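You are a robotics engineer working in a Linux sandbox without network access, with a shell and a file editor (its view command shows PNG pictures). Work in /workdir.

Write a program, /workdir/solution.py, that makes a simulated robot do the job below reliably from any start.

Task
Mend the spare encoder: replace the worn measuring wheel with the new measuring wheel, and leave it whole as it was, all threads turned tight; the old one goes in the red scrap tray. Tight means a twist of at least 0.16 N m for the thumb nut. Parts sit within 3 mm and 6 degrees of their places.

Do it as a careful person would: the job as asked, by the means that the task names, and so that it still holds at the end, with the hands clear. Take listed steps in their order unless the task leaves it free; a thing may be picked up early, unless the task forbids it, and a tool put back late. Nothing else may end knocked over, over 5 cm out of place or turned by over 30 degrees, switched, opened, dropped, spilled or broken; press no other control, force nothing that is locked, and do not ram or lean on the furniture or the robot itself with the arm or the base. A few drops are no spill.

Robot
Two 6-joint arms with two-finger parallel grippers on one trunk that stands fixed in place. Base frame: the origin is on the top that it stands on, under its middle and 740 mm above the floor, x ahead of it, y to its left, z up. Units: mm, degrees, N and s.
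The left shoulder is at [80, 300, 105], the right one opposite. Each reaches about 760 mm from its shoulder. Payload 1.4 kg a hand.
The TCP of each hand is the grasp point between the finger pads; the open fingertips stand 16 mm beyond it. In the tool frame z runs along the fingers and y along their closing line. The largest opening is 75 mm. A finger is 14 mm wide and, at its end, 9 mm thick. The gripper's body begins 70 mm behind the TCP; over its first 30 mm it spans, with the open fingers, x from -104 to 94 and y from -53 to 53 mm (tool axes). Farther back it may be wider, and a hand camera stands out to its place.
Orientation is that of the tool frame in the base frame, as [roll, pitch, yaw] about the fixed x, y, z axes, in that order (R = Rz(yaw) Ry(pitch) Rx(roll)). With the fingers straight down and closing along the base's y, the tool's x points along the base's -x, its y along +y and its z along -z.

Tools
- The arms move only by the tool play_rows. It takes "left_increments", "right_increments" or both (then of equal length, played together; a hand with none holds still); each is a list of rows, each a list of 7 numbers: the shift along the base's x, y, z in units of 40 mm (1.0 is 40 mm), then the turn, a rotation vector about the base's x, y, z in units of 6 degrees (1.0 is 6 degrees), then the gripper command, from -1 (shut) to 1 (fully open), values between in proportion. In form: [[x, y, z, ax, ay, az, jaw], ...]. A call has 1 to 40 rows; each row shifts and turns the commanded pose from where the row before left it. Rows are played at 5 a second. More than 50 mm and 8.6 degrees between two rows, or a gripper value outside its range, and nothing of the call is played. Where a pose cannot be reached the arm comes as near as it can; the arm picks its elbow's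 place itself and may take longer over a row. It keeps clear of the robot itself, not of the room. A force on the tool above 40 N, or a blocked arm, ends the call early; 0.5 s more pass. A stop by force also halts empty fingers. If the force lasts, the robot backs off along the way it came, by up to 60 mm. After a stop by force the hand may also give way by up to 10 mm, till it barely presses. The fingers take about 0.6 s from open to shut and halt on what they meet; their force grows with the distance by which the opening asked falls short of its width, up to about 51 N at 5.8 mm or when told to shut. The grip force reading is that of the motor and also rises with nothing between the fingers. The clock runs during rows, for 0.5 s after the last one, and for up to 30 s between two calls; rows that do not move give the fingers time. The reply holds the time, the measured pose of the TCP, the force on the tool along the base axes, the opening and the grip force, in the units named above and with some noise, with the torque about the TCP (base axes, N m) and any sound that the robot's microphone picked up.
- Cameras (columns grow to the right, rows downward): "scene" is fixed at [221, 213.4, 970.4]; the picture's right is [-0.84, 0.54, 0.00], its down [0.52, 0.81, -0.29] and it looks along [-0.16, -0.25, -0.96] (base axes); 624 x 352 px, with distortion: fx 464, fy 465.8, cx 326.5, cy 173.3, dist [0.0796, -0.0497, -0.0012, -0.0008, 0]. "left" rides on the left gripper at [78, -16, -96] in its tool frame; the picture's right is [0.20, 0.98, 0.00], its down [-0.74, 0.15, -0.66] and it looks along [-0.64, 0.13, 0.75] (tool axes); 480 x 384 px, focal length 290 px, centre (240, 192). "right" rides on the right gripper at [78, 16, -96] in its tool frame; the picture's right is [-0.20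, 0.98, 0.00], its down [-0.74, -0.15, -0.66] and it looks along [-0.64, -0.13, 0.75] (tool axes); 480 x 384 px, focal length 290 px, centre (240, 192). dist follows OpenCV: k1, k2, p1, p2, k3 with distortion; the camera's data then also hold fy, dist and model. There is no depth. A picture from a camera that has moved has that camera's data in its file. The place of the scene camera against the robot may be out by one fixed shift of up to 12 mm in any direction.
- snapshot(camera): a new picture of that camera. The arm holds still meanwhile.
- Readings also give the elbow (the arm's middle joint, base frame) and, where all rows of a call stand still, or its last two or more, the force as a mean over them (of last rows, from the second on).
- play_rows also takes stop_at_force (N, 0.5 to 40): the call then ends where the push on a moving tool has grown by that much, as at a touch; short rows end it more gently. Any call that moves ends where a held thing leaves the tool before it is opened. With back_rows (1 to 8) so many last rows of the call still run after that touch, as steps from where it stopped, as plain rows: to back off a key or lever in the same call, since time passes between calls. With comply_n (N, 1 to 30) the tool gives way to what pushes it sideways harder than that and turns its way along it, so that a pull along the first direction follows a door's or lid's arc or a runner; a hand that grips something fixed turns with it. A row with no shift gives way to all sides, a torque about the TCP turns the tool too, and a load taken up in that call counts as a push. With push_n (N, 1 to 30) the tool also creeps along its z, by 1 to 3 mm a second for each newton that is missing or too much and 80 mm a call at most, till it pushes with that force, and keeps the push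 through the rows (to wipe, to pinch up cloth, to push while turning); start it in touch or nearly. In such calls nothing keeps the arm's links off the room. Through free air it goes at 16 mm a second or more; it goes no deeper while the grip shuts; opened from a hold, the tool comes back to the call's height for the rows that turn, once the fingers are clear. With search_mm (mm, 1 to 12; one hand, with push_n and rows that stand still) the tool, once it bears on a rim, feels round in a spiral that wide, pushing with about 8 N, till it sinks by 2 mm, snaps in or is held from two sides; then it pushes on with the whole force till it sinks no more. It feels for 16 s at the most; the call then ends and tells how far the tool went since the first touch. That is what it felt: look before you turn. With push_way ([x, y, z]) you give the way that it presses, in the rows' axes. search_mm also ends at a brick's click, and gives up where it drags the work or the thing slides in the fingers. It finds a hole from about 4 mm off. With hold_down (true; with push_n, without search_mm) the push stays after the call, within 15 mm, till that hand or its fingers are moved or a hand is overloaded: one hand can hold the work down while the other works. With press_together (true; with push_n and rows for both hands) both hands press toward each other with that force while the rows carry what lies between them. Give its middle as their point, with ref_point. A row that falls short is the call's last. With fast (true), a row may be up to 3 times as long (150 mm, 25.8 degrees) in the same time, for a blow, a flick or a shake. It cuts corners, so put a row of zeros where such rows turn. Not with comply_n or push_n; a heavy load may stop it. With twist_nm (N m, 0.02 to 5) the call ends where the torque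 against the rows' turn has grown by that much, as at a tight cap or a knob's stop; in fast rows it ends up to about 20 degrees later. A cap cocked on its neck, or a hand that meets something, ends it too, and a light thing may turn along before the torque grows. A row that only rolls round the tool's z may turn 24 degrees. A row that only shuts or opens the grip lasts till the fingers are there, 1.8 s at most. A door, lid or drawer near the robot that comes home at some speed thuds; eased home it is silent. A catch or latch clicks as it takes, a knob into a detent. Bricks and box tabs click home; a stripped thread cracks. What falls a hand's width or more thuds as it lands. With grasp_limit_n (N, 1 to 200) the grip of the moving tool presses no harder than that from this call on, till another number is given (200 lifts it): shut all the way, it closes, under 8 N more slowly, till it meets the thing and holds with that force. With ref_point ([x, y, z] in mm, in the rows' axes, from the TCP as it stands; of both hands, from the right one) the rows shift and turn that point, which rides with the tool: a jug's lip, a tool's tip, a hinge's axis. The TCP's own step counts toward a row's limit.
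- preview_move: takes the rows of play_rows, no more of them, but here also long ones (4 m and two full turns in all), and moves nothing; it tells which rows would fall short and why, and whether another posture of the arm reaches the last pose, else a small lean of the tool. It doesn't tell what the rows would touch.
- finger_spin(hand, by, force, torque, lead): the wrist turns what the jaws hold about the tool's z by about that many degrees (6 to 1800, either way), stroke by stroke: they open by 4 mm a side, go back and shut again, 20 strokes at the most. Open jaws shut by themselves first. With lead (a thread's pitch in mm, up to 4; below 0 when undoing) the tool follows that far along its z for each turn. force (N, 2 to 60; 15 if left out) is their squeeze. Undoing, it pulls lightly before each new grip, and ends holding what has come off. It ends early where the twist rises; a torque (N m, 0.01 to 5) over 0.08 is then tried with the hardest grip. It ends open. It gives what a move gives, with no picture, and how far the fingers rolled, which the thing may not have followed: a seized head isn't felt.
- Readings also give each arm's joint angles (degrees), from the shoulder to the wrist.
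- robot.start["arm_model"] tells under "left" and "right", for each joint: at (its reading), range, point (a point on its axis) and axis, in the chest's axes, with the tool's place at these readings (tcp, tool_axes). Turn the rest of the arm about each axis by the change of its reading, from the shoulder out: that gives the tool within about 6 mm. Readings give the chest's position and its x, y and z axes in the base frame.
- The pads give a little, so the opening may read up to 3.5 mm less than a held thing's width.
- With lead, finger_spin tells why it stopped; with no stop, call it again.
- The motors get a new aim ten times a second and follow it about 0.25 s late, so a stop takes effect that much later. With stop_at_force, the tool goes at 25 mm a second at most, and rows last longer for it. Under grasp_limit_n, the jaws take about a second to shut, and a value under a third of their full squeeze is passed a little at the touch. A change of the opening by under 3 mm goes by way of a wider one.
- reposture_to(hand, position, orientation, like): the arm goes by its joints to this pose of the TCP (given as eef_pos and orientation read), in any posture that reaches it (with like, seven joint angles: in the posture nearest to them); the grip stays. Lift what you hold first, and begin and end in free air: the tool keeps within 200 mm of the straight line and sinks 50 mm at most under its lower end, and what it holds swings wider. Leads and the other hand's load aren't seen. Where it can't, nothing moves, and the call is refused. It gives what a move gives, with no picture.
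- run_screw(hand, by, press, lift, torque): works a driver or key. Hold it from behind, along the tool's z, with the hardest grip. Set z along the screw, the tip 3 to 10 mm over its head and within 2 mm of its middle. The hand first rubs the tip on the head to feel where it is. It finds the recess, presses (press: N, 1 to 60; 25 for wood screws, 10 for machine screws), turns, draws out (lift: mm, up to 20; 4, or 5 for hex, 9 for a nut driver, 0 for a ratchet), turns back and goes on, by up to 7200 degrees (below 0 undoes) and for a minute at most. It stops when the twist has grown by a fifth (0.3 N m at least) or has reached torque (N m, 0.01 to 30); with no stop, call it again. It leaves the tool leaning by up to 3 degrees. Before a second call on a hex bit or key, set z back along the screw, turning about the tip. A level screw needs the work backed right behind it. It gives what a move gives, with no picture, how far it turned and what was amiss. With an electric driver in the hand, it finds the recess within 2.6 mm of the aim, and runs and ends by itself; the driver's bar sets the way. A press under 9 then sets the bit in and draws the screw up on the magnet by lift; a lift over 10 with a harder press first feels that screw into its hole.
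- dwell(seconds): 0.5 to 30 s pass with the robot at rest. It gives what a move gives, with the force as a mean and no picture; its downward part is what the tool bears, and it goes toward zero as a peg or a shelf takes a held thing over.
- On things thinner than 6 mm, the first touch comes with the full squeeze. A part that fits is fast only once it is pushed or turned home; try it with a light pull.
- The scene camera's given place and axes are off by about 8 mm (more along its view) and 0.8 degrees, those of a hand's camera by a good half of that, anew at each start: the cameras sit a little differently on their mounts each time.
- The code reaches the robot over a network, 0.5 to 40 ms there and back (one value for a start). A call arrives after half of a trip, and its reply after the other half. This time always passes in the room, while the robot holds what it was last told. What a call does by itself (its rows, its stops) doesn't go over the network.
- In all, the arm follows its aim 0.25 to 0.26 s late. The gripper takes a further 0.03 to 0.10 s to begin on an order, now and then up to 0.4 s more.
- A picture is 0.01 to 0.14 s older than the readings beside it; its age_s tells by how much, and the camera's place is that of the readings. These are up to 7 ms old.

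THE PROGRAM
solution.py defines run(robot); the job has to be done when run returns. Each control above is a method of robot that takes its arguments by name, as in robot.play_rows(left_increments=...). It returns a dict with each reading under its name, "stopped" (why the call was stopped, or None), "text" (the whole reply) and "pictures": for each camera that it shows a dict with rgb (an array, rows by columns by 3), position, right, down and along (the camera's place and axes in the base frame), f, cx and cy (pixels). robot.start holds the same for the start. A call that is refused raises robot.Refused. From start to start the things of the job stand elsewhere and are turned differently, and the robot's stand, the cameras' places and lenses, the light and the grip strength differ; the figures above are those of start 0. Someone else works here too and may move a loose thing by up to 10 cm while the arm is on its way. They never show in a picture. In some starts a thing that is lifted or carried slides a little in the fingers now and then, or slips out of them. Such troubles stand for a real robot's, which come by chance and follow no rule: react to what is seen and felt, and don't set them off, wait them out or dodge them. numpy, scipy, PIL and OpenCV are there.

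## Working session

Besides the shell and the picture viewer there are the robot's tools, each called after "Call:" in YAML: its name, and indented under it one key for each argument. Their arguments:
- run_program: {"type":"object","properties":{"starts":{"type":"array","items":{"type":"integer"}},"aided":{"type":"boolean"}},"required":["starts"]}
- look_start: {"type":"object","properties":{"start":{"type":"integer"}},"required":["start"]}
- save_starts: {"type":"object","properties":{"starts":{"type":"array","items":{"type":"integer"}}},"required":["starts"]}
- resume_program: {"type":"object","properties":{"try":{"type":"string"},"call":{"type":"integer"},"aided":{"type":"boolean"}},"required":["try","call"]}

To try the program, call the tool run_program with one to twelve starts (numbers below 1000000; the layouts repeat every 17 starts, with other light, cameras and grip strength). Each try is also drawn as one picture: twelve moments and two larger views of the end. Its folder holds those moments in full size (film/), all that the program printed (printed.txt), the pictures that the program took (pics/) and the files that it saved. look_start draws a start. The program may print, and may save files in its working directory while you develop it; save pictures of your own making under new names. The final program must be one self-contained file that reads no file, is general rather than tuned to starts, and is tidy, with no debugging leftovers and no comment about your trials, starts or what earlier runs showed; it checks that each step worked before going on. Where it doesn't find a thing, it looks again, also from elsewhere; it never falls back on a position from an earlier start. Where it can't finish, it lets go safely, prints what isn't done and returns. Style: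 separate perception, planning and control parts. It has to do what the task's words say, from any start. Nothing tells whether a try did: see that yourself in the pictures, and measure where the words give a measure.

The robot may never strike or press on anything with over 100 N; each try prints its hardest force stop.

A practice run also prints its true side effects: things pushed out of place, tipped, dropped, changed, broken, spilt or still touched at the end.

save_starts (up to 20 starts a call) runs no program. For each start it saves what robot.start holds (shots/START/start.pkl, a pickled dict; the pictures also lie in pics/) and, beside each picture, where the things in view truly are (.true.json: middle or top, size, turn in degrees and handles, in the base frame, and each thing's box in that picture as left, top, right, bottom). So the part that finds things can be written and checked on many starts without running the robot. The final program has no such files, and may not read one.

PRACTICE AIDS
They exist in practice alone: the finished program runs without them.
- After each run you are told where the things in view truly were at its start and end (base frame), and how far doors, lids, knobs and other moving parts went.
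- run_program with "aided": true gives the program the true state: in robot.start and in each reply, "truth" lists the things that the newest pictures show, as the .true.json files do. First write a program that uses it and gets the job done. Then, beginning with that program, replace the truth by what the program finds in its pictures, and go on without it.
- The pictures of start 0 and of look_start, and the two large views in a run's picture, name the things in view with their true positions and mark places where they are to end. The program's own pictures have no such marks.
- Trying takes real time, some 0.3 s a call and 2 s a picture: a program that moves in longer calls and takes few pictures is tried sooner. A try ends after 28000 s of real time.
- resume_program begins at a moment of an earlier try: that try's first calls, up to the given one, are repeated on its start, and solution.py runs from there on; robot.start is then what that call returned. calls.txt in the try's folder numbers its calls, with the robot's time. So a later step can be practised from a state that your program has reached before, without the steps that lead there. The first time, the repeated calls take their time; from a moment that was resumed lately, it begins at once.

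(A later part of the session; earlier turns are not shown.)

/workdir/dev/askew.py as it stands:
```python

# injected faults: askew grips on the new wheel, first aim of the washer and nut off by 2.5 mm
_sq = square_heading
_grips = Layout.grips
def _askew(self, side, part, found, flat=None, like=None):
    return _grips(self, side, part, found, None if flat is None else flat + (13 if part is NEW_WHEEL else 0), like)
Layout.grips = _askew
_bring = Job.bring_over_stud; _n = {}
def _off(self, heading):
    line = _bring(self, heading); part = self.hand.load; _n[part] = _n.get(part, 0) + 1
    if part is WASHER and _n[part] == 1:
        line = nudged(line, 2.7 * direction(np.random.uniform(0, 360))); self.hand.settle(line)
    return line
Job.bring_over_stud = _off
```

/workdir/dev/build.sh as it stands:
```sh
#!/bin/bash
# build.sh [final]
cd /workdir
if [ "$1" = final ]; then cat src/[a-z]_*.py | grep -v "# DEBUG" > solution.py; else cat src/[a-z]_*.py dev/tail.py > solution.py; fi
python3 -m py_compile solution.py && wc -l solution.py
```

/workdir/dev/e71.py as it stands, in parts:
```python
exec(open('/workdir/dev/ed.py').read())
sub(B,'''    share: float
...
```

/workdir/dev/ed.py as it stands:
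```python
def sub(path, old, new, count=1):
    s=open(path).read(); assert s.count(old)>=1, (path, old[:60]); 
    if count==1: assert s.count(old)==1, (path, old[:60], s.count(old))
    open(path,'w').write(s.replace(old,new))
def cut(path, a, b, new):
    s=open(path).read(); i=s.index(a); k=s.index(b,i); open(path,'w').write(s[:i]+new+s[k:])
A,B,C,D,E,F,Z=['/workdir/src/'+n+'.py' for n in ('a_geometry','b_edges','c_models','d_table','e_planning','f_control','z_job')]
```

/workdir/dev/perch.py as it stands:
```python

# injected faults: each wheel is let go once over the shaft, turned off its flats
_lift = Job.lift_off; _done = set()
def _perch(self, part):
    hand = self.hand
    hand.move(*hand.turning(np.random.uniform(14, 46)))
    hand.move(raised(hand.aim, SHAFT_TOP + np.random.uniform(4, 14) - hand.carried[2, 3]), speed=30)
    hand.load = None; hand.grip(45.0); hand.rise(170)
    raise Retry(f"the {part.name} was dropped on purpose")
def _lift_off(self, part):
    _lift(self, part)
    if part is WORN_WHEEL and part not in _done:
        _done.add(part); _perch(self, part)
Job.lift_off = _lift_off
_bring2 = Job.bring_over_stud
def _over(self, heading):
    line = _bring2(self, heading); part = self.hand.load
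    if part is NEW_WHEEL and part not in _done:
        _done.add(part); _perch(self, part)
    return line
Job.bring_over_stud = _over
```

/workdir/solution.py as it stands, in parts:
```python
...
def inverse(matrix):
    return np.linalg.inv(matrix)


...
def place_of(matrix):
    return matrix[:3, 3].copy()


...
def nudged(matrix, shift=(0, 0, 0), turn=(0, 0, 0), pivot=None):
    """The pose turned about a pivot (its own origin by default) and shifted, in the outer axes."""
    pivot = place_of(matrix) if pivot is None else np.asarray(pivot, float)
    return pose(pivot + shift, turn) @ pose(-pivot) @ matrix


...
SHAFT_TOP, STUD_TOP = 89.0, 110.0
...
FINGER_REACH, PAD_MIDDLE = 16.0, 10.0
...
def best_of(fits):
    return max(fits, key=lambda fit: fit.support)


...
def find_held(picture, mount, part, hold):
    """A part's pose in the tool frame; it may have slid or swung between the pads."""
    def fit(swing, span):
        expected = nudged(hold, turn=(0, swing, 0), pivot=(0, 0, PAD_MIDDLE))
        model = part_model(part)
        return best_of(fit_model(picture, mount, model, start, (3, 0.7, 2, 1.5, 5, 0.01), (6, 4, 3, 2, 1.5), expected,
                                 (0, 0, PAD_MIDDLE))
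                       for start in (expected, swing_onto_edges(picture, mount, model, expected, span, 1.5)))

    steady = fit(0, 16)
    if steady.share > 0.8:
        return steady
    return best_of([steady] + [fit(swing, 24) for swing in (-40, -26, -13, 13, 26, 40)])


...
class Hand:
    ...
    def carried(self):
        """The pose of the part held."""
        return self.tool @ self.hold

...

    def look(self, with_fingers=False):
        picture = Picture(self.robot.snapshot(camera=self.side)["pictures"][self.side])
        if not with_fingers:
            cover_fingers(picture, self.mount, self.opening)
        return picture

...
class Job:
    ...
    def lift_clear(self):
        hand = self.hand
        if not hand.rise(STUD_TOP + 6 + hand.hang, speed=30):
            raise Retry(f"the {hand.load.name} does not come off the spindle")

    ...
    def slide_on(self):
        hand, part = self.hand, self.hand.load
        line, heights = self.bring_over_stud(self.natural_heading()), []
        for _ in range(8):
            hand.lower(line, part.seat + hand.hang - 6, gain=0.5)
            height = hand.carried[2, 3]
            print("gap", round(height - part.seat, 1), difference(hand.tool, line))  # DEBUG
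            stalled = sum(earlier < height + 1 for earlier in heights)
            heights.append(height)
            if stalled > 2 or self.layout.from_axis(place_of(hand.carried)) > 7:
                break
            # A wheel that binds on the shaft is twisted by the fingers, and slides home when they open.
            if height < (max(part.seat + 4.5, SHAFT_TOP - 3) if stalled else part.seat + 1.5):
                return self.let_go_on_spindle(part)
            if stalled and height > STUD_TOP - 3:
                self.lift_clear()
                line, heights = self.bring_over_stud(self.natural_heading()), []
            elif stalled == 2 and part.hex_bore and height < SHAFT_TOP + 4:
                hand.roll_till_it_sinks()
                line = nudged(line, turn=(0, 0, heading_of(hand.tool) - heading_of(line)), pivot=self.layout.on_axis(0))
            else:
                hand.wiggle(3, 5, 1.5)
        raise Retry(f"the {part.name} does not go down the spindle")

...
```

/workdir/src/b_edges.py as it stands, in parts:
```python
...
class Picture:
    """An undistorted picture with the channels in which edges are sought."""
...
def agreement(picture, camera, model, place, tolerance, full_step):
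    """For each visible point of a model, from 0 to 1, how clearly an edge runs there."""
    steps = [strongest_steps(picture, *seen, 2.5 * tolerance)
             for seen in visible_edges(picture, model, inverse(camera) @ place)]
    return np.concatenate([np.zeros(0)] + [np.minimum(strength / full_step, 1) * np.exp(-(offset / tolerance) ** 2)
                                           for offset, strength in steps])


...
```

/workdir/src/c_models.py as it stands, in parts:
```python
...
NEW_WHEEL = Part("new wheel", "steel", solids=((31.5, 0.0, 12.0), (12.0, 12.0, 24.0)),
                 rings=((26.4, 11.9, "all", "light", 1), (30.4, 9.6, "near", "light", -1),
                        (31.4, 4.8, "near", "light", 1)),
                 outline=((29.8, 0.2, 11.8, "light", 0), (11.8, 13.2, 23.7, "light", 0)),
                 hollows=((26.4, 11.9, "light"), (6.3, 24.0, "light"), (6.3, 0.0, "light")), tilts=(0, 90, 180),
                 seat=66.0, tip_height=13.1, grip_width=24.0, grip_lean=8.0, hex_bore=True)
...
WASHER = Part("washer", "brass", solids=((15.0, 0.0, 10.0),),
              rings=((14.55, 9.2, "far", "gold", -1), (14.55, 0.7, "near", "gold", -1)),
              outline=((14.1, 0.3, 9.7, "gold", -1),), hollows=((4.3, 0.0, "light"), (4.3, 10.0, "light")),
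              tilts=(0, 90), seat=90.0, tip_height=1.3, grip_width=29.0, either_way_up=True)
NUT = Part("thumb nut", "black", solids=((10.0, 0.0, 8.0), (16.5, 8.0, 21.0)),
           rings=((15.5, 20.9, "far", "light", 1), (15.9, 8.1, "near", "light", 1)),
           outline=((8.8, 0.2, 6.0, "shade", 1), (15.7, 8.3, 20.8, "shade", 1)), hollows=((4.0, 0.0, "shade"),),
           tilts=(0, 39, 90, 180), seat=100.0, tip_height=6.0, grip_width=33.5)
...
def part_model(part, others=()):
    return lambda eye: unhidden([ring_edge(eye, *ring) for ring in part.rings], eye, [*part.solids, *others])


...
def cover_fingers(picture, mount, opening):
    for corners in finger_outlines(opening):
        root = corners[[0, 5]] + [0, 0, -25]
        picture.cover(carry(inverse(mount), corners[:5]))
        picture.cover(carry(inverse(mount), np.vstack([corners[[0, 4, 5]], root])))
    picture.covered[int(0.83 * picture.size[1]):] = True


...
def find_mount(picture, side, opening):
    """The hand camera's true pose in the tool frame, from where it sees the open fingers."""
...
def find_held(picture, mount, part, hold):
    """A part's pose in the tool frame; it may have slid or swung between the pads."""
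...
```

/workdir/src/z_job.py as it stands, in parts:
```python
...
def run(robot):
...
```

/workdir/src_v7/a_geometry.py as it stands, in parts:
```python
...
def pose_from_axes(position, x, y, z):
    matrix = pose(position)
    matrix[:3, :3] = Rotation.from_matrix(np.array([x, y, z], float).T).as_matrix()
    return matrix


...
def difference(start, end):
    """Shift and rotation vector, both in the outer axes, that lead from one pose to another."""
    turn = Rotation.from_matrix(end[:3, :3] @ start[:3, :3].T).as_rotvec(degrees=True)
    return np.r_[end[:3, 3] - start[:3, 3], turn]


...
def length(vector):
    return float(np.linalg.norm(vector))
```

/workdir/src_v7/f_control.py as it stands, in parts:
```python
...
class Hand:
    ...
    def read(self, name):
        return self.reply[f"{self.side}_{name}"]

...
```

Call:
run_program:
  starts: [385,393,394,395,396,397]
  aided: true

```text
start 385: the program ran to its end; ended at 884 s after 795 calls; force stops 0; side effects: none; picture: runs/044_start385/film.png
truly, at the start (base frame, mm): new measuring wheel middle [217.0, 192.0, 12.0], turned -105.0 degrees; thumb nut middle [130.0, 30.0, 111.0], turned -90.0 degrees; worn measuring wheel middle [130.0, 30.0, 78.0], turned -90.0 degrees; red scrap tray top [222.0, -135.0, 4.0], turned -84.0 degrees; scrap tray middle [222.0, -135.0, 14.0], turned -84.0 degrees
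truly, at the end (base frame, mm): new measuring wheel middle [130.0, 30.0, 78.0], turned -150.0 degrees; clamp washer middle [129.0, 30.0, 95.0], turned -83.0 degrees; thumb nut middle [130.0, 30.0, 111.0], turned 28.0 degrees; worn measuring wheel middle [223.0, -136.0, 16.0], turned -105.0 degrees; red scrap tray top [222.0, -135.0, 4.0], turned -84.0 degrees; scrap tray middle [222.0, -135.0, 14.0], turned -84.0 degrees
Setback: the left arm did not get through (no way found).
Done: the new wheel is on, the thumb nut is tight and the worn wheel is in the tray.

start 393: the program ran to its end; ended at 874 s after 659 calls; force stops 0; side effects: none; picture: runs/044_start393/film.png
truly, at the start (base frame, mm): new measuring wheel middle [172.0, 182.0, 12.0], turned -63.0 degrees; thumb nut middle [130.0, 30.0, 111.0], turned -90.0 degrees; worn measuring wheel middle [130.0, 30.0, 78.0], turned -90.0 degrees; red scrap tray top [228.0, -104.0, 4.0], turned -117.0 degrees; scrap tray middle [228.0, -104.0, 14.0], turned -117.0 degrees
truly, at the end (base frame, mm): new measuring wheel middle [130.0, 30.0, 78.0], turned -29.0 degrees; clamp washer middle [130.0, 31.0, 95.0], turned -99.0 degrees; thumb nut middle [130.0, 30.0, 111.0], turned 25.0 degrees; worn measuring wheel middle [229.0, -101.0, 16.0], turned -101.0 degrees; red scrap tray top [228.0, -104.0, 4.0], turned -117.0 degrees; scrap tray middle [228.0, -104.0, 14.0], turned -117.0 degrees
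Done: the new wheel is on, the thumb nut is tight and the worn wheel is in the tray.

start 394: the program ran to its end; ended at 900 s after 607 calls; force stops 0; side effects: none; picture: runs/044_start394/film.png
truly, at the start (base frame, mm): new measuring wheel middle [-1.0, 140.0, 12.0], turned -55.0 degrees; thumb nut middle [130.0, 30.0, 111.0], turned -90.0 degrees; worn measuring wheel middle [130.0, 30.0, 78.0], turned -90.0 degrees; red scrap tray top [108.0, -138.0, 4.0], turned -98.0 degrees; scrap tray middle [108.0, -138.0, 14.0], turned -98.0 degrees
truly, at the end (base frame, mm): new measuring wheel middle [130.0, 30.0, 78.0], turned 91.0 degrees; clamp washer middle [130.0, 30.0, 95.0], turned -99.0 degrees; thumb nut middle [130.0, 30.0, 111.0], turned 24.0 degrees; worn measuring wheel middle [112.0, -137.0, 16.0], turned -35.0 degrees; red scrap tray top [108.0, -138.0, 4.0], turned -98.0 degrees; scrap tray middle [108.0, -138.0, 14.0], turned -98.0 degrees
Done: the new wheel is on, the thumb nut is tight and the worn wheel is in the tray.

start 395: the program ran to its end; ended at 931 s after 636 calls; force stops 0; side effects: none; picture: runs/044_start395/film.png
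truly, at the start (base frame, mm): new measuring wheel middle [203.0, 171.0, 12.0], turned -40.0 degrees; clamp washer middle [130.0, 30.0, 95.0], turned -90.0 degrees; thumb nut middle [130.0, 30.0, 111.0], turned -90.0 degrees; worn measuring wheel middle [130.0, 30.0, 78.0], turned -90.0 degrees; red scrap tray top [207.0, -195.0, 4.0], turned -101.0 degrees; scrap tray middle [207.0, -195.0, 14.0], turned -101.0 degrees
truly, at the end (base frame, mm): new measuring wheel middle [130.0, 30.0, 78.0], turned -31.0 degrees; clamp washer middle [130.0, 29.0, 95.0], turned -102.0 degrees; thumb nut middle [130.0, 30.0, 111.0], turned 24.0 degrees; worn measuring wheel middle [207.0, -200.0, 16.0], turned -143.0 degrees; red scrap tray top [207.0, -195.0, 4.0], turned -101.0 degrees; scrap tray middle [207.0, -195.0, 14.0], turned -101.0 degrees
Done: the new wheel is on, the thumb nut is tight and the worn wheel is in the tray.

start 396: the program ran to its end; ended at 860 s after 646 calls; force stops 0; side effects: none; picture: runs/044_start396/film.png
truly, at the start (base frame, mm): new measuring wheel middle [142.0, 167.0, 12.0], turned -43.0 degrees; thumb nut middle [130.0, 30.0, 111.0], turned -90.0 degrees; worn measuring wheel middle [130.0, 30.0, 78.0], turned -90.0 degrees; red scrap tray top [239.0, -124.0, 4.0], turned -70.0 degrees; scrap tray middle [239.0, -124.0, 14.0], turned -70.0 degrees
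truly, at the end (base frame, mm): new measuring wheel middle [130.0, 30.0, 78.0], turned 29.0 degrees; clamp washer middle [130.0, 30.0, 95.0], turned -96.0 degrees; thumb nut middle [130.0, 30.0, 111.0], turned 35.0 degrees; worn measuring wheel middle [245.0, -121.0, 16.0], turned -107.0 degrees; red scrap tray top [239.0, -124.0, 4.0], turned -70.0 degrees; scrap tray middle [239.0, -124.0, 14.0], turned -70.0 degrees
Setback: the thumb nut is not where it was.
Done: the new wheel is on, the thumb nut is tight and the worn wheel is in the tray.

start 397: the program ran to its end; ended at 884 s after 660 calls; force stops 0; side effects: none; picture: runs/044_start397/film.png
truly, at the start (base frame, mm): new measuring wheel middle [122.0, 191.0, 12.0], turned -83.0 degrees; clamp washer middle [130.0, 30.0, 95.0], turned -90.0 degrees; thumb nut middle [130.0, 30.0, 111.0], turned -90.0 degrees; worn measuring wheel middle [130.0, 30.0, 78.0], turned -90.0 degrees; red scrap tray top [222.0, -146.0, 4.0], turned -88.0 degrees; scrap tray middle [222.0, -146.0, 14.0], turned -88.0 degrees
truly, at the end (base frame, mm): new measuring wheel middle [130.0, 30.0, 78.0], turned -149.0 degrees; clamp washer middle [130.0, 31.0, 95.0], turned -98.0 degrees; thumb nut middle [130.0, 30.0, 111.0], turned 28.0 degrees; worn measuring wheel middle [221.0, -148.0, 16.0], turned -106.0 degrees; red scrap tray top [223.0, -146.0, 4.0], turned -88.0 degrees; scrap tray middle [223.0, -146.0, 14.0], turned -88.0 degrees
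Done: the new wheel is on, the thumb nut is tight and the worn wheel is in the tray.
```

```bash
cd /workdir && for s in 385 393 394 395 396 397; do echo == $s; grep "^## trial\|^## gap" runs/044_start$s/trace.txt | cut -c1-200; done; grep -h "^## circle" runs/044_start393/trace.txt; grep -B12 -A3 "no way found" runs/044_start385/trace.txt | cut -c1-330
```

```text
== 385
## gap -0.2 [-0.2  0.4 49.2  0.5  0.4  0.1]
## trial 0 [ 1.6 -1.5] [  0.5  -1.4 101. ] -> [  0.5  -1.4 101. ] IN direct
## trial 1 [-2.6  1.3] [ -2.9   0.8 107.3] -> [ -1.4   0.6 107.3] out 
## trial 2 [1.2 2.5] [  1.6   2.6 108.4] -> [  0.3   5.6 108.2] out 
## trial 0 [0.9 1.8] [  0.7   1.3 107.8] -> [  0.9   2.2 108.2] out 
## trial 1 [-2.3 -0.1] [ -2.7  -0.7 107.1] -> [ -6.7   1.  107.9] out 
## gap -1.8 [-0.1  0.7 26.8  0.3 -0.   0. ]
== 393
## gap -0.2 [-0.3 -0.1 49.2  0.2  0.2  0. ]
## trial 0 [0.3 3.1] [  0.5   2.6 107.7] -> [  2.6   4.2 108. ] out 
## trial 1 [1.8 1.3] [  1.3   2.5 108.4] -> [  5.7   3.  108.4] out 
## trial 2 [-0.3 -2.7] [  0.3  -5.8 107.9] -> [ 1.6 -1.3 98.7] IN 
## trial 0 [-1.1  2.7] [ -1.9   2.1 108. ] -> [ -2.1   2.6 107.9] out 
## trial 1 [-2.2 -1.1] [ -3.1  -1.2 108. ] -> [ -1.4  -0.8 102.5] IN 
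## trial 2 [-0.7  2.3] [ -0.8   2.7 108.1] -> [  0.2   5.2 108. ] out 
## trial 0 [-2.2  0.6] [ -2.4   0.9 108.1] -> [ -0.8   4.1 108.1] out 
## trial 1 [1.1 2.9] [  0.9   3.1 108.1] -> [  3.    1.9 108.2] out 
## trial 2 [-1.3  1.8] [ -1.1   0.8 108.3] -> [ -0.2   5.1 108.1] out 
## gap 17.8 [ 0.9  0.2  7.2  0.4 -0.3  0.2]
## gap 17.5 [ 1.2 -1.4  7.5  0.8 -0.2  0.4]
## gap -1.2 [ 0.6  0.1 26.2  0.7  0.2 -0. ]
== 394
## gap 0.5 [ 1.  -0.4 48.6  0.7 -0.  -0.1]
## trial 0 [-3.1 -0.9] [ -2.8  -0.8 110.3] -> [ -1.3  -0.  101.2] IN 
## trial 1 [-1.6 -2.4] [ -1.   -5.7 111.4] -> [ -0.8  -0.5 103.4] IN 
## trial 2 [-0.7  2.6] [ -0.    2.2 110.9] -> [ -0.1   1.4 100.8] IN 
## trial 0 [-1.8  2.2] [ -1.4   0.8 102.8] -> [ -1.4   0.8 102.8] IN direct
## trial 1 [-1.2  1.8] [ -1.4   1.  101.7] -> [ -1.4   1.  101.7] IN direct
## trial 2 [0.9 3.1] [  0.8   2.8 110.2] -> [  3.9   6.6 110.4] out 
## trial 0 [-2.7 -1.2] [ -2.1  -2.9 110. ] -> [ -4.4  -2.4 110.4] out 
## trial 1 [-0.7  2.4] [ -0.4   2.  110.2] -> [ -0.8   0.4 101.3] IN 
## trial 2 [2.5 1.3] [  1.6   2.1 111. ] -> [  0.2   0.5 101.4] IN 
## gap 20.8 [-0.4  0.1  4.2  0.6  0.2 -0.1]
## gap 0.9 [-0.1 -0.2 24.1  0.2 -0.1 -0.2]
== 395
## gap -0.2 [-0.5 -0.4 49.2  0.5  0.1 -0. ]
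## trial 0 [1.1 2.3] [  1.    1.2 101.4] -> [  1.    1.2 101.4] IN direct
## trial 1 [1.4 1.7] [  1.7   2.3 109.9] -> [  0.9   2.3 109.8] out 
## trial 2 [-1.9  1.3] [ -2.2   0.7 111. ] -> [ -0.5   3.  110.7] out 
## trial 0 [-0.6 -2.7] [ -0.5  -4.8 111.1] -> [ -0.7  -4.2 111. ] out 
## trial 1 [-0.9 -3. ] [ -0.3  -5.9 110.7] -> [  1.5  -6.8 110.5] out 
## trial 2 [-3.  -0.3] [ -3.   -0.3 102.3] -> [ -3.   -0.3 102.3] IN direct
## trial 0 [ 1.3 -1.8] [  1.1  -2.4 110.2] -> [  1.1  -2.  110.3] out 
## trial 1 [ 2.  -1.6] [  2.3  -3.8 110.1] -> [  2.6  -3.4 110.1] out 
## trial 2 [-0.6 -3.1] [  0.1  -6.8 110.6] -> [ -0.   -3.4 110.5] out 
## gap 21.0 [ 0.3  0.6  4.   1.2  0.4 -0.3]
## gap 0.6 [ 0.1  0.3 24.4  0.1  0.3 -0.1]
== 396
## gap -0.1 [-0.1  0.1 49.2  0.6  0.3  0.1]
## trial 0 [-1.9  1.3] [ -2.3   2.9 110.6] -> [ -3.6   2.7 110.4] out 
## trial 1 [ 2.7 -1. ] [  2.7   1.1 110.4] -> [  4.3   1.3 110.3] out 
## trial 2 [-2.3  1.3] [ -2.1   0.9 110.1] -> [ -2.3   3.8 110.3] out 
## trial 0 [-1.4 -2.1] [ -2.   -2.6 109.2] -> [ -1.6   0.9 103.1] IN 
## trial 1 [ 0.5 -2.1] [  0.8  -2.3 111.8] -> [  0.3   0.5 103.9] IN 
## trial 2 [-1.6 -2.1] [ -1.9  -2.2 110.8] -> [ -1.    0.4 100.7] IN 
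## trial 0 [-3.2 -0.2] [ -2.7  -1.  110.7] -> [ -3.7  -0.7 110.7] out 
## trial 1 [ 2.5 -1.7] [  2.5  -3.5 110.8] -> [  4.9  -2.6 110.7] out 
## trial 2 [2.7 0.8] [  3.3   0.9 111. ] -> [  1.8   0.9 103.1] IN 
## gap 22.6 [ 0.2  0.3  2.4  0.9  0.5 -0. ]
## gap 2.3 [ 0.7 -0.6 22.7  0.1  0.  -0. ]
## gap 2.3 [ 0.5 -1.2 22.7  0.6 -0.1  0.4]
== 397
## gap -0.7 [ 0.1  0.2 49.7  0.   0.1  0.3]
## trial 0 [ 2.2 -1. ] [  1.4  -2.7 108.5] -> [  1.6  -2.5 108.7] out 
## trial 1 [ 1.2 -2.8] [  1.1  -3.7 108.6] -> [  2.1  -1.  100.4] IN 
## trial 2 [-0.8 -1.9] [ -0.6  -3.2 109.1] -> [-0.9 -0.6 95.2] IN 
## trial 0 [-0.8  2.1] [ -0.9   2.1 109.2] -> [ -2.8   2.2 109.3] out 
## trial 1 [-1.7  1.6] [ -2.5   1.7 109.4] -> [ -1.   -1.4 107.7] out 
## trial 2 [ 0.2 -2.6] [ -0.6  -3.1 108.7] -> [-0.8 -1.1 99.9] IN 
## trial 0 [ 2.5 -0.6] [  2.9  -1.1 109.3] -> [  1.2  -0.1 102.4] IN 
## trial 1 [ 1.7 -1. ] [  1.8  -1.9 101.4] -> [  1.8  -1.9 101.4] IN direct
## trial 2 [-2.  -1.3] [ -2.5  -1.6 109.4] -> [ -2.5   0.9 109.2] out 
## gap -0.7 [-0.1  0.7 25.7  1.   0.3  0.1]
## circle 5 [[111.1, 29.6, 107.7], [110.0, 29.8, 107.4], [109.2, 29.7, 107.5], [110.2, 29.5, 107.8], [111.3, 30.0, 107.9]]
## circle 7 [[112.8, 30.2, 107.8], [112.1, 30.5, 107.4], [109.8, 30.3, 107.4], [111.2, 30.1, 108.0], [113.3, 30.6, 107.8]]
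## circle 9 [[113.6, 30.6, 107.8], [112.5, 31.5, 107.4], [108.5, 31.2, 107.5], [110.2, 30.7, 108.2], [114.8, 31.3, 108.2]]
## circle 5 [[113.4, 30.0, 108.7], [112.8, 30.2, 108.2], [111.2, 29.8, 108.3], [111.8, 29.7, 108.9], [113.6, 29.9, 108.6]]
## circle 7 [[114.5, 30.1, 108.8], [113.1, 30.1, 108.4], [108.4, 29.7, 108.2], [110.0, 29.1, 108.9], [115.0, 30.2, 108.7]]
## circle 9 [[116.1, 30.5, 109.0], [115.1, 32.5, 108.2], [107.4, 31.1, 108.3], [109.7, 28.3, 109.0], [117.8, 30.0, 108.8]]
## circle 5 [[109.7, 29.4, 108.0], [108.9, 29.6, 107.6], [106.9, 29.6, 107.7], [108.1, 29.2, 107.9], [109.0, 29.2, 108.0]]
## circle 7 [[109.2, 29.1, 107.9], [107.9, 29.6, 107.4], [105.8, 29.3, 107.5], [107.2, 29.1, 107.9], [108.4, 29.3, 107.9]]
## circle 9 [[108.8, 29.3, 107.9], [108.2, 30.2, 107.6], [104.5, 29.7, 107.4], [105.9, 29.4, 108.1], [109.6, 29.9, 107.7]]
## circle 5 [[108.7, 26.1, 108.0], [108.0, 26.3, 108.1], [105.4, 26.1, 107.8], [105.3, 25.5, 108.0], [107.3, 26.1, 108.2]]
## circle 7 [[109.9, 26.8, 108.2], [108.7, 27.4, 107.8], [106.3, 27.1, 107.9], [107.3, 26.8, 107.8], [110.1, 27.3, 108.1]]
## circle 9 [[110.2, 27.2, 108.1], [109.5, 27.9, 107.4], [101.2, 27.2, 107.7], [103.5, 25.4, 108.2], [111.3, 26.0, 104.9]]
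## circle 5 [[108.5, 28.2, 107.9], [108.3, 28.6, 107.5], [106.3, 28.0, 107.6], [107.7, 28.1, 108.0], [108.6, 28.1, 107.9]]
## circle 7 [[108.7, 28.1, 107.9], [107.9, 28.5, 107.6], [106.0, 28.1, 107.7], [106.8, 27.9, 108.2], [109.6, 28.5, 108.1]]
## circle 9 [[111.8, 29.1, 108.0], [109.7, 30.8, 107.6], [104.1, 30.5, 107.8], [105.7, 29.8, 108.4], [111.0, 31.2, 108.5]]
## circle 5 [[112.5, 30.4, 108.4], [111.7, 31.0, 108.3], [106.7, 30.3, 108.3], [108.0, 29.7, 108.3], [111.6, 30.8, 108.4]]
## circle 7 [[114.4, 31.6, 108.5], [112.4, 32.5, 108.1], [104.4, 31.3, 108.4], [106.6, 29.9, 108.5], [113.7, 31.3, 108.5]]
## circle 9 [[115.3, 31.5, 108.4], [112.5, 36.7, 108.2], [101.5, 34.1, 108.2], [105.8, 27.1, 108.6], [114.4, 28.8, 108.2]]
401 preview<route<go<bring_over_stud<_trials<fit<per left hand would fall short: row 1 (row 1: joint 4 at its end (1 is at the shoulder); short by 5.0 mm and 2.0 degrees; no clear posture reaches the last pose from here; it does with the tool turned by 
402 preview<route<go<bring_over_stud<_trials<fit<per left hand would fall short: row 1 (row 1: joint 4 at its end (1 is at the shoulder); short by 5.0 mm and 2.0 degrees; no clear posture reaches the last pose from here; it does with the tool turned by 
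403 preview<route<go<bring_over_stud<_trials<fit<per left hand would fall short: row 1 (row 1: joint 4 at its end (1 is at the shoulder); short by 5.0 mm and 2.0 degrees; no clear posture reaches the last pose from here; it does with the tool turned by 
404 preview<route<go<bring_over_stud<_trials<fit<per left hand would fall short: row 1 (row 1: joint 4 at its end (1 is at the shoulder); short by 5.0 mm and 2.0 degrees; no clear posture reaches the last pose from here; it does with the tool turned by 
405 preview<route<go<bring_over_stud<_trials<fit<per left hand would fall short: row 1 (row 1: joint 4 at its end (1 is at the shoulder); short by 5.0 mm and 2.0 degrees; no clear posture reaches the last pose from here; it does with the tool turned by 
406 preview<route<go<bring_over_stud<_trials<fit<per left hand would fall short: row 1 (row 1: joint 4 at its end (1 is at the shoulder); short by 5.0 mm and 3.0 degrees; no clear posture reaches the last pose from here; it does with the tool turned by 
407 preview<route<go<bring_over_stud<_trials<fit<per left hand would fall short: row 1 (row 1: joint 4 at its end (1 is at the shoulder); short by 5.0 mm and 3.0 degrees; no clear posture reaches the last pose from here; it does with the tool turned by 
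408 preview<route<go<bring_over_stud<_trials<fit<per left hand would fall short: row 1 (row 1: joint 4 at its end (1 is at the shoulder); short by 5.0 mm and 3.0 degrees; no clear posture reaches the last pose from here; it does with the tool turned by 
409 preview<route<go<bring_over_stud<_trials<fit<per left hand would fall short: row 1 (row 1: joint 4 at its end (1 is at the shoulder); short by 5.0 mm and 3.0 degrees; no clear posture reaches the last pose from here; it does with the tool turned by 
410 preview<route<go<bring_over_stud<_trials<fit<per left hand would fall short: row 1 (row 1: joint 4 at its end (1 is at the shoulder); short by 5.0 mm and 3.0 degrees; no clear posture reaches the last pose from here; it does with the tool turned by 
411 preview<route<go<bring_over_stud<_trials<fit<per left hand would fall short: row 1 (row 1: joint 4 at its end (1 is at the shoulder); short by 5.0 mm and 3.0 degrees; no clear posture reaches the last pose from here; it does with the tool turned by 
412 preview<route<go<bring_over_stud<_trials<fit<per left hand would fall short: row 1 (row 1: joint 4 at its end (1 is at the shoulder); short by 5.0 mm and 3.0 degrees; no clear posture reaches the last pose from here; it does with the tool turned by 
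## Setback: the left arm did not get through (no way found).
413 rise<withdraw<free_hand<persist t526.4 l d[0.  0.  6.3 0.  0.  0. ] p[128.7, 39.4, 140.8] o[-178.3, -7.8, 107.2] F[-0.3, 4.5, -2.8] Mz-0.03 w26.7 g55.6 left hand out of reach, approached as far as the arm can: row 1 (row 1: joint 4 at its end (1 is at the shoulder); short by 7.0 mm and 0.0 degrees)
414 preview<route<hover<hover_with_load<lay_aside<fr left hand would fall short: row 1, 3, 5 (row 1: joint 4 at its end (1 is at the shoulder); short by 13.0 mm and 0.0 degrees; another posture of the arm reaches the last pose)
415 preview<route<hover<hover_with_load<lay_aside<fr left hand would fall short: row 1, 2, 3, 4, 5 (row 1: joint 4 at its end (1 is at the shoulder); short by 13.0 mm and 0.0 degrees; another posture of the arm reaches the last pose)
```

```bash
cd /workdir && cat > dev/t72.py <<'EOF'
exec(open('/workdir/dev/load.py').read())
import re,builtins
from multiprocessing import Pool
PARTS={'washer':WASHER,'thumb nut':NUT,'new wheel':NEW_WHEEL}
def one(run):
    L=pickle.load(open(run+'/log.pkl','rb')); st=L[0][2]
    mount=find_mount(Picture(st['pictures']['left']),'left',75.0).pose
    T=open(run+'/trace.txt').read().split('\n'); out=[]; idx=None; hold=None; fresh=True
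    for l in T:
        m=re.match(r'(\d+) (\S+)',l)
        if m:
            idx=int(m[1]); who=m[2]
            if 'grasp' in who or 'unscrew' in who: fresh=True
        m=re.match(r'## held (washer|thumb nut|new wheel) (.*)',l)
        if not m or L[idx][1].get('camera')!='left': continue
        part=PARTS[m[1]]; v=[float(x) for x in re.findall(r'-?\d+\.?\d*',m[2])]
        z=np.array([v[5]/57.3,v[6]/57.3,0]); z[2]=-np.sqrt(1-z@z)
        y=np.array([0,1.,0]); x=np.cross(y,z); x/=length(x); y=np.cross(z,x)
        old=pose_from_axes(v[2:5],x,y,z)
        if fresh: hold=old; fresh=False; out.append(f"\n  {part.name[:6]} ({v[2]},{v[4]},t{v[5]})"); continue
        j=idx
        while 'left_eef_pos' not in L[j][2]: j-=1
        p=Picture(L[idx][2]['pictures']['left']); cover_fingers(p,mount,L[j][2]['left_grip_width'])
        f=find_held(p,mount,part,hold); model=part_model(part)
        a,b=(agreement(p,mount,model,q,1.2,0.3).sum() for q in (hold,f.pose))
        r=a/max(b,1e-6); d=difference(hold,f.pose)
        out.append(f" [{r:.2f} dx{d[0]:.1f} dz{d[2]:.1f} t{d[4]:.1f}]"+('' if r>0.75 else '*'))
        if r<=0.75 and f.share>0.65: hold=f.pose
    return run[-12:]+''.join(out)
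if __name__=='__main__':
    runs=sorted(sum((glob.glob(f'/workdir/runs/{p}') for p in sys.argv[1:]),[]))
    for r in Pool(6).imap(one,runs): print(r)
EOF
nproc; python3 dev/t72.py '042_start38[1257]' '044_start385' '038_*' 2>&1 | cut -c1-330
```

```text
2
038_start309
  new wh (2.1,29.3,t-7.6) [0.97 dx-0.1 dz0.0 t0.0] [0.97 dx-0.1 dz0.0 t-0.1]
  washer (-5.0,15.7,t1.2) [0.95 dx-0.4 dz0.4 t0.0] [0.96 dx-0.3 dz0.3 t-0.0]
  thumb  (0.4,21.8,t0.2) [0.99 dx-0.2 dz0.4 t0.4] [0.93 dx-0.6 dz0.8 t1.0]
038_start371
  new wh (3.5,29.6,t-10.8) [0.74 dx-0.6 dz-0.2 t-3.2]* [1.00 dx-0.0 dz-0.0 t-0.1]
  washer (-2.4,18.2,t-0.1) [0.19 dx0.3 dz1.5 t1.8]* [0.99 dx0.2 dz-0.2 t0.3]
  thumb  (-0.9,21.1,t0.0) [0.05 dx0.4 dz2.9 t1.6]* [0.97 dx-1.0 dz0.9 t-1.4]
038_start372
  new wh (4.1,29.3,t-7.9) [0.99 dx-0.1 dz0.1 t-0.1] [0.99 dx-0.1 dz0.1 t-0.2]
  washer (-3.6,17.2,t-0.2) [0.95 dx-0.6 dz0.8 t-0.7] [0.95 dx-0.3 dz0.5 t-0.2]
  thumb  (-0.1,20.6,t-0.1) [0.99 dx0.0 dz0.0 t0.8] [0.94 dx-0.6 dz0.6 t0.7]
038_start373
  new wh (3.1,28.8,t-7.5) [1.02 dx0.0 dz0.1 t0.0] [1.00 dx-0.0 dz0.1 t-0.1]
  washer (-2.1,16.3,t-0.2) [0.93 dx0.0 dz-0.3 t-1.4] [0.99 dx0.0 dz-0.1 t0.1]
  thumb  (-0.5,21.4,t-0.1) [0.95 dx-0.7 dz0.7 t-0.2] [0.91 dx-0.9 dz1.0 t-0.1]
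038_start374
  new wh (1.9,29.5,t-8.0) [0.98 dx0.0 dz0.0 t0.4] [0.98 dx-0.0 dz0.1 t0.2]
  washer (-0.6,13.8,t-0.7) [0.09 dx0.6 dz2.0 t5.5]* [0.99 dx-0.5 dz0.6 t-0.9]
  thumb  (-0.9,21.5,t0.5) [0.97 dx-0.5 dz0.6 t0.3] [0.93 dx-0.7 dz0.7 t0.5]
038_start375
  new wh (3.3,28.9,t-8.4) [1.00 dx-0.0 dz0.1 t0.1] [1.00 dx0.0 dz0.0 t0.1]
  washer (-1.9,16.4,t-0.3) [0.98 dx0.1 dz0.0 t0.4] [0.98 dx0.2 dz-0.1 t0.7]
  thumb  (-2.6,25.0,t0.2) [0.95 dx0.1 dz0.2 t1.9] [0.94 dx-0.5 dz0.7 t0.8]
038_start376
  new wh (1.8,29.2,t-7.5) [0.99 dx-0.0 dz0.1 t0.1] [0.99 dx-0.0 dz0.1 t0.1]
  washer (-3.3,17.3,t0.2) [0.97 dx-0.4 dz0.6 t-0.1] [0.95 dx-0.0 dz0.2 t0.8]
  thumb  (-0.1,20.6,t-0.3) [0.98 dx-0.2 dz0.3 t0.5] [0.97 dx-0.3 dz0.4 t0.7]
038_start400
  new wh (1.8,29.1,t-7.2) [0.98 dx0.2 dz-0.2 t0.3] [0.98 dx0.1 dz-0.2 t0.2]
  washer (-3.7,15.8,t0.8) [0.99 dx-0.1 dz0.1 t0.2] [0.99 dx-0.2 dz0.2 t-0.2]
  thumb  (-0.7,21.0,t0.6) [0.98 dx-0.1 dz0.2 t0.8] [0.94 dx-0.3 dz0.3 t0.6]
038_start402
  new wh (2.6,30.0,t-8.6) [1.02 dx0.0 dz0.0 t0.2] [1.00 dx0.0 dz0.0 t0.2]
  washer (1.2,18.7,t-0.9) [0.99 dx-0.2 dz0.0 t-1.4] [0.97 dx-0.1 dz0.1 t-1.3]
  thumb  (-1.3,20.2,t0.4) [0.96 dx-0.3 dz0.4 t0.8] [1.02 dx-8.7 dz-4.7 t-41.5]
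038_start404
  new wh (2.9,29.2,t-7.6) [0.15 dx0.8 dz6.1 t0.6]* [1.00 dx-0.0 dz0.1 t-0.0]
  washer (-1.9,16.9,t0.4) [0.94 dx0.1 dz0.1 t0.5] [0.94 dx0.1 dz0.2 t1.1]
  thumb  (0.9,22.1,t-0.2) [1.01 dx1.4 dz-0.7 t5.8] [0.92 dx-0.7 dz0.9 t0.3]
038_start405
  new wh (3.5,29.1,t-6.7) [0.94 dx0.1 dz-0.3 t0.4] [0.94 dx0.1 dz-0.3 t0.3]
  washer (-4.1,17.0,t0.2) [0.95 dx0.3 dz-0.6 t-0.0] [0.98 dx-0.1 dz-0.0 t-0.7]
  thumb  (0.1,19.8,t0.2) [0.99 dx-0.3 dz0.4 t0.2] [0.97 dx-0.5 dz0.5 t0.3]
038_start411
  new wh (2.2,28.7,t-7.1) [0.29 dx0.2 dz7.0 t2.2]* [1.00 dx-0.1 dz0.2 t-0.0]
  washer (-2.8,17.2,t0.0) [0.28 dx0.2 dz1.4 t3.2]* [1.00 dx0.1 dz-0.1 t0.2]
  thumb  (-1.2,20.5,t0.7) [0.97 dx-0.3 dz0.4 t0.4] [0.87 dx-0.7 dz0.8 t0.6]
042_start381
  new wh (4.9,29.5,t-6.0) [0.34 dx-8.0 dz3.0 t-27.9]*
  new wh (0.9,29.6,t-8.7) [1.00 dx0.1 dz0.1 t0.6] [1.00 dx0.0 dz0.1 t0.4]
  washer (-2.1,19.2,t0.6) [0.80 dx-0.5 dz-0.0 t-3.2] [0.90 dx-0.4 dz0.1 t-3.0] [0.92 dx-0.5 dz0.2 t-2.3] [0.87 dx-0.3 dz-0.1 t-2.9]
  thumb  (-0.1,20.4,t0.6) [0.95 dx-0.6 dz0.5 t-0.2] [0.95 dx-0.4 dz0.4 t0.8]
042_start382
  new wh (-3.8,29.4,t9.8)
  new wh (0.9,30.1,t-7.2) [0.99 dx0.2 dz-0.2 t0.2] [0.99 dx0.1 dz-0.1 t0.2]
  washer (-0.7,19.5,t-0.3) [0.99 dx-0.6 dz0.9 t-2.1] [0.98 dx-0.2 dz0.3 t-1.5] [0.95 dx-0.7 dz0.9 t-2.1] [0.07 dx-0.5 dz4.7 t-2.0]*
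  thumb  (0.2,22.0,t1.1) [0.99 dx-0.0 dz0.1 t0.6] [0.98 dx-1.5 dz1.2 t-1.9]
042_start385
  new wh (4.0,29.3,t-8.3) [0.99 dx-0.2 dz0.4 t-0.1] [0.99 dx-0.2 dz0.3 t-0.0]
  washer (0.6,18.4,t-0.8) [1.00 dx-0.4 dz0.6 t-1.2] [0.92 dx-0.3 dz0.1 t-3.0] [0.91 dx-0.2 dz-0.0 t-2.8] [0.94 dx-0.6 dz0.7 t-3.4] [0.94 dx-0.4 dz0.3 t-2.8] [0.94 dx-0.5 dz0.7 t-2.6]
  washer (-1.3,19.1,t0.6) [0.94 dx0.1 dz-0.3 t-1.5] [0.93 dx0.2 dz-0.3 t-0.6] [0.95 dx-0.1 dz-0.2 t-1.8] [0.96 dx-0.2 dz0.4 t-1.3] [0.92 dx0.1 dz-0.3 t-1.5] [0.94 dx-0.3 dz0.6 t-1.5] [0.97 dx-0.1 dz-0.0 t-1.6] [0.95 dx-0.2 dz0.4 t-0.9] [0.91 dx0.0 dz-0.2 t-1.5] [0.94 dx-0.2 dz0.4 t-1.4]
  washer (-0.7,19.2,t-0.3) [0.98 dx-0.5 dz0.6 t-1.0] [0.98 dx-0.2 dz0.4 t-0.5] [0.98 dx-0.4 dz0.7 t-0.8] [0.98 dx-0.1 dz0.3 t-0.2] [0.98 dx-0.2 dz0.5 t-0.3] [0.98 dx-0.2 dz0.4 t-0.4]
  washer (-1.5,18.8,t-1.0) [0.90 dx-0.7 dz0.8 t-2.4] [0.90 dx-0.6 dz0.4 t-3.4] [0.92 dx-0.3 dz0.1 t-2.3] [0.91 dx-0.9 dz1.2 t-3.2]
  washer (-1.4,19.6,t-0.3) [0.90 dx-0.4 dz0.2 t-3.0] [0.93 dx-0.1 dz0.3 t-1.0] [0.92 dx-0.3 dz0.1 t-2.1] [0.93 dx-0.4 dz0.6 t-1.7] [0.89 dx-0.3 dz0.0 t-2.7] [0.95 dx-0.4 dz0.7 t-1.5]
  thumb  (0.7,25.7,t-0.3) [0.97 dx-0.7 dz0.7 t-0.7] [0.88 dx-0.6 dz0.8 t0.7]
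042_start387
  new wh (3.1,29.5,t-6.9) [0.98 dx0.5 dz-0.7 t0.3] [0.98 dx0.4 dz-0.7 t0.2]
  washer (-1.7,19.1,t-0.2) [0.53 dx0.4 dz0.5 t2.3]* [1.00 dx-0.1 dz0.2 t-0.2] [1.00 dx0.2 dz-0.4 t0.3] [1.00 dx0.0 dz-0.0 t0.2]
  thumb  (-0.2,21.7,t-0.2) [0.97 dx0.1 dz-0.1 t0.8] [0.93 dx-0.3 dz0.2 t0.1]
044_start385
  new wh (2.8,29.4,t-7.7) [0.98 dx-0.1 dz0.2 t0.4] [0.98 dx-0.1 dz0.2 t0.3]
  washer (-1.7,18.3,t-0.2) [0.88 dx-0.0 dz-0.4 t-2.5] [0.93 dx-0.4 dz0.2 t-3.5] [0.97 dx-0.3 dz0.4 t-1.7] [0.98 dx-0.3 dz0.3 t-2.0] [0.93 dx-0.3 dz0.0 t-2.8] [0.94 dx-0.5 dz0.4 t-2.7] [0.92 dx-0.3 dz0.1 t-2.5] [0.91 dx-0.4 dz0.4 t-3.0] [0.99 dx-0.1 dz0.0 t-1.3] [0.79 dx-1.0 dz1.2 t-5.8]
  washer (-2.0,20.2,t0.4) [0.87 dx-0.1 dz-0.0 t-1.9] [0.93 dx-0.2 dz0.4 t-1.1]
  thumb  (-0.0,21.2,t0.1) [1.01 dx0.4 dz-0.1 t1.9] [1.00 dx-0.3 dz0.4 t0.9]
```

```bash
cd /workdir && cat > dev/e72.py <<'EOF'
exec(open('/workdir/dev/ed.py').read())
sub(C,'''    """A part's pose in the tool frame; it may have slid or swung between the pads."""
    def fit(swing, span):
        expected = nudged(hold, turn=(0, swing, 0), pivot=(0, 0, PAD_MIDDLE))
        model = part_model(part)
''','''    """A part's pose in the tool frame; it may have slid or swung between the pads.

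    Depth and tilt show only faintly, so the former pose is kept as long as it suits the picture.
    """
    model = part_model(part)

    def clearness(place):
        return agreement(picture, mount, model, place, 1.2, 0.3).sum()

    def fit(swing, span):
        expected = nudged(hold, turn=(0, swing, 0), pivot=(0, 0, PAD_MIDDLE))
''')
sub(C,'''    steady = fit(0, 16)
    if steady.share > 0.8:
        return steady
    return best_of([steady] + [fit(swing, 24) for swing in (-40, -26, -13, 13, 26, 40)])
''','''    best = fit(0, 16)
    if best.share < 0.8:
        best = best_of([best] + [fit(swing, 24) for swing in (-40, -26, -13, 13, 26, 40)])
    return replace(best, pose=hold) if clearness(hold) > 0.75 * clearness(best.pose) else best
''')
sub(F,'''    def look(self, with_fingers=False):''','''    def learn_depth(self, felt_height):
        """A touch tells the load's height, and with that its place along the camera's line of sight."""
        sight, surprise = place_of(self.carried) - place_of(self.camera), felt_height - self.carried[2, 3]
        self.hold = inverse(self.tool) @ nudged(self.carried, 0.7 * surprise * sight / sight[2])

    def look(self, with_fingers=False):''')
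sub(Z,'''            if stalled and height > STUD_TOP - 3:
                self.lift_clear()
''','''            if stalled and height > STUD_TOP - 5:
                hand.learn_depth(STUD_TOP)
                self.lift_clear()
''')
EOF
python3 dev/e72.py; dev/build.sh; cat dev/askew.py dev/perch.py >> solution.py; python3 -m py_compile solution.py
```

```text
2005 solution.py
```

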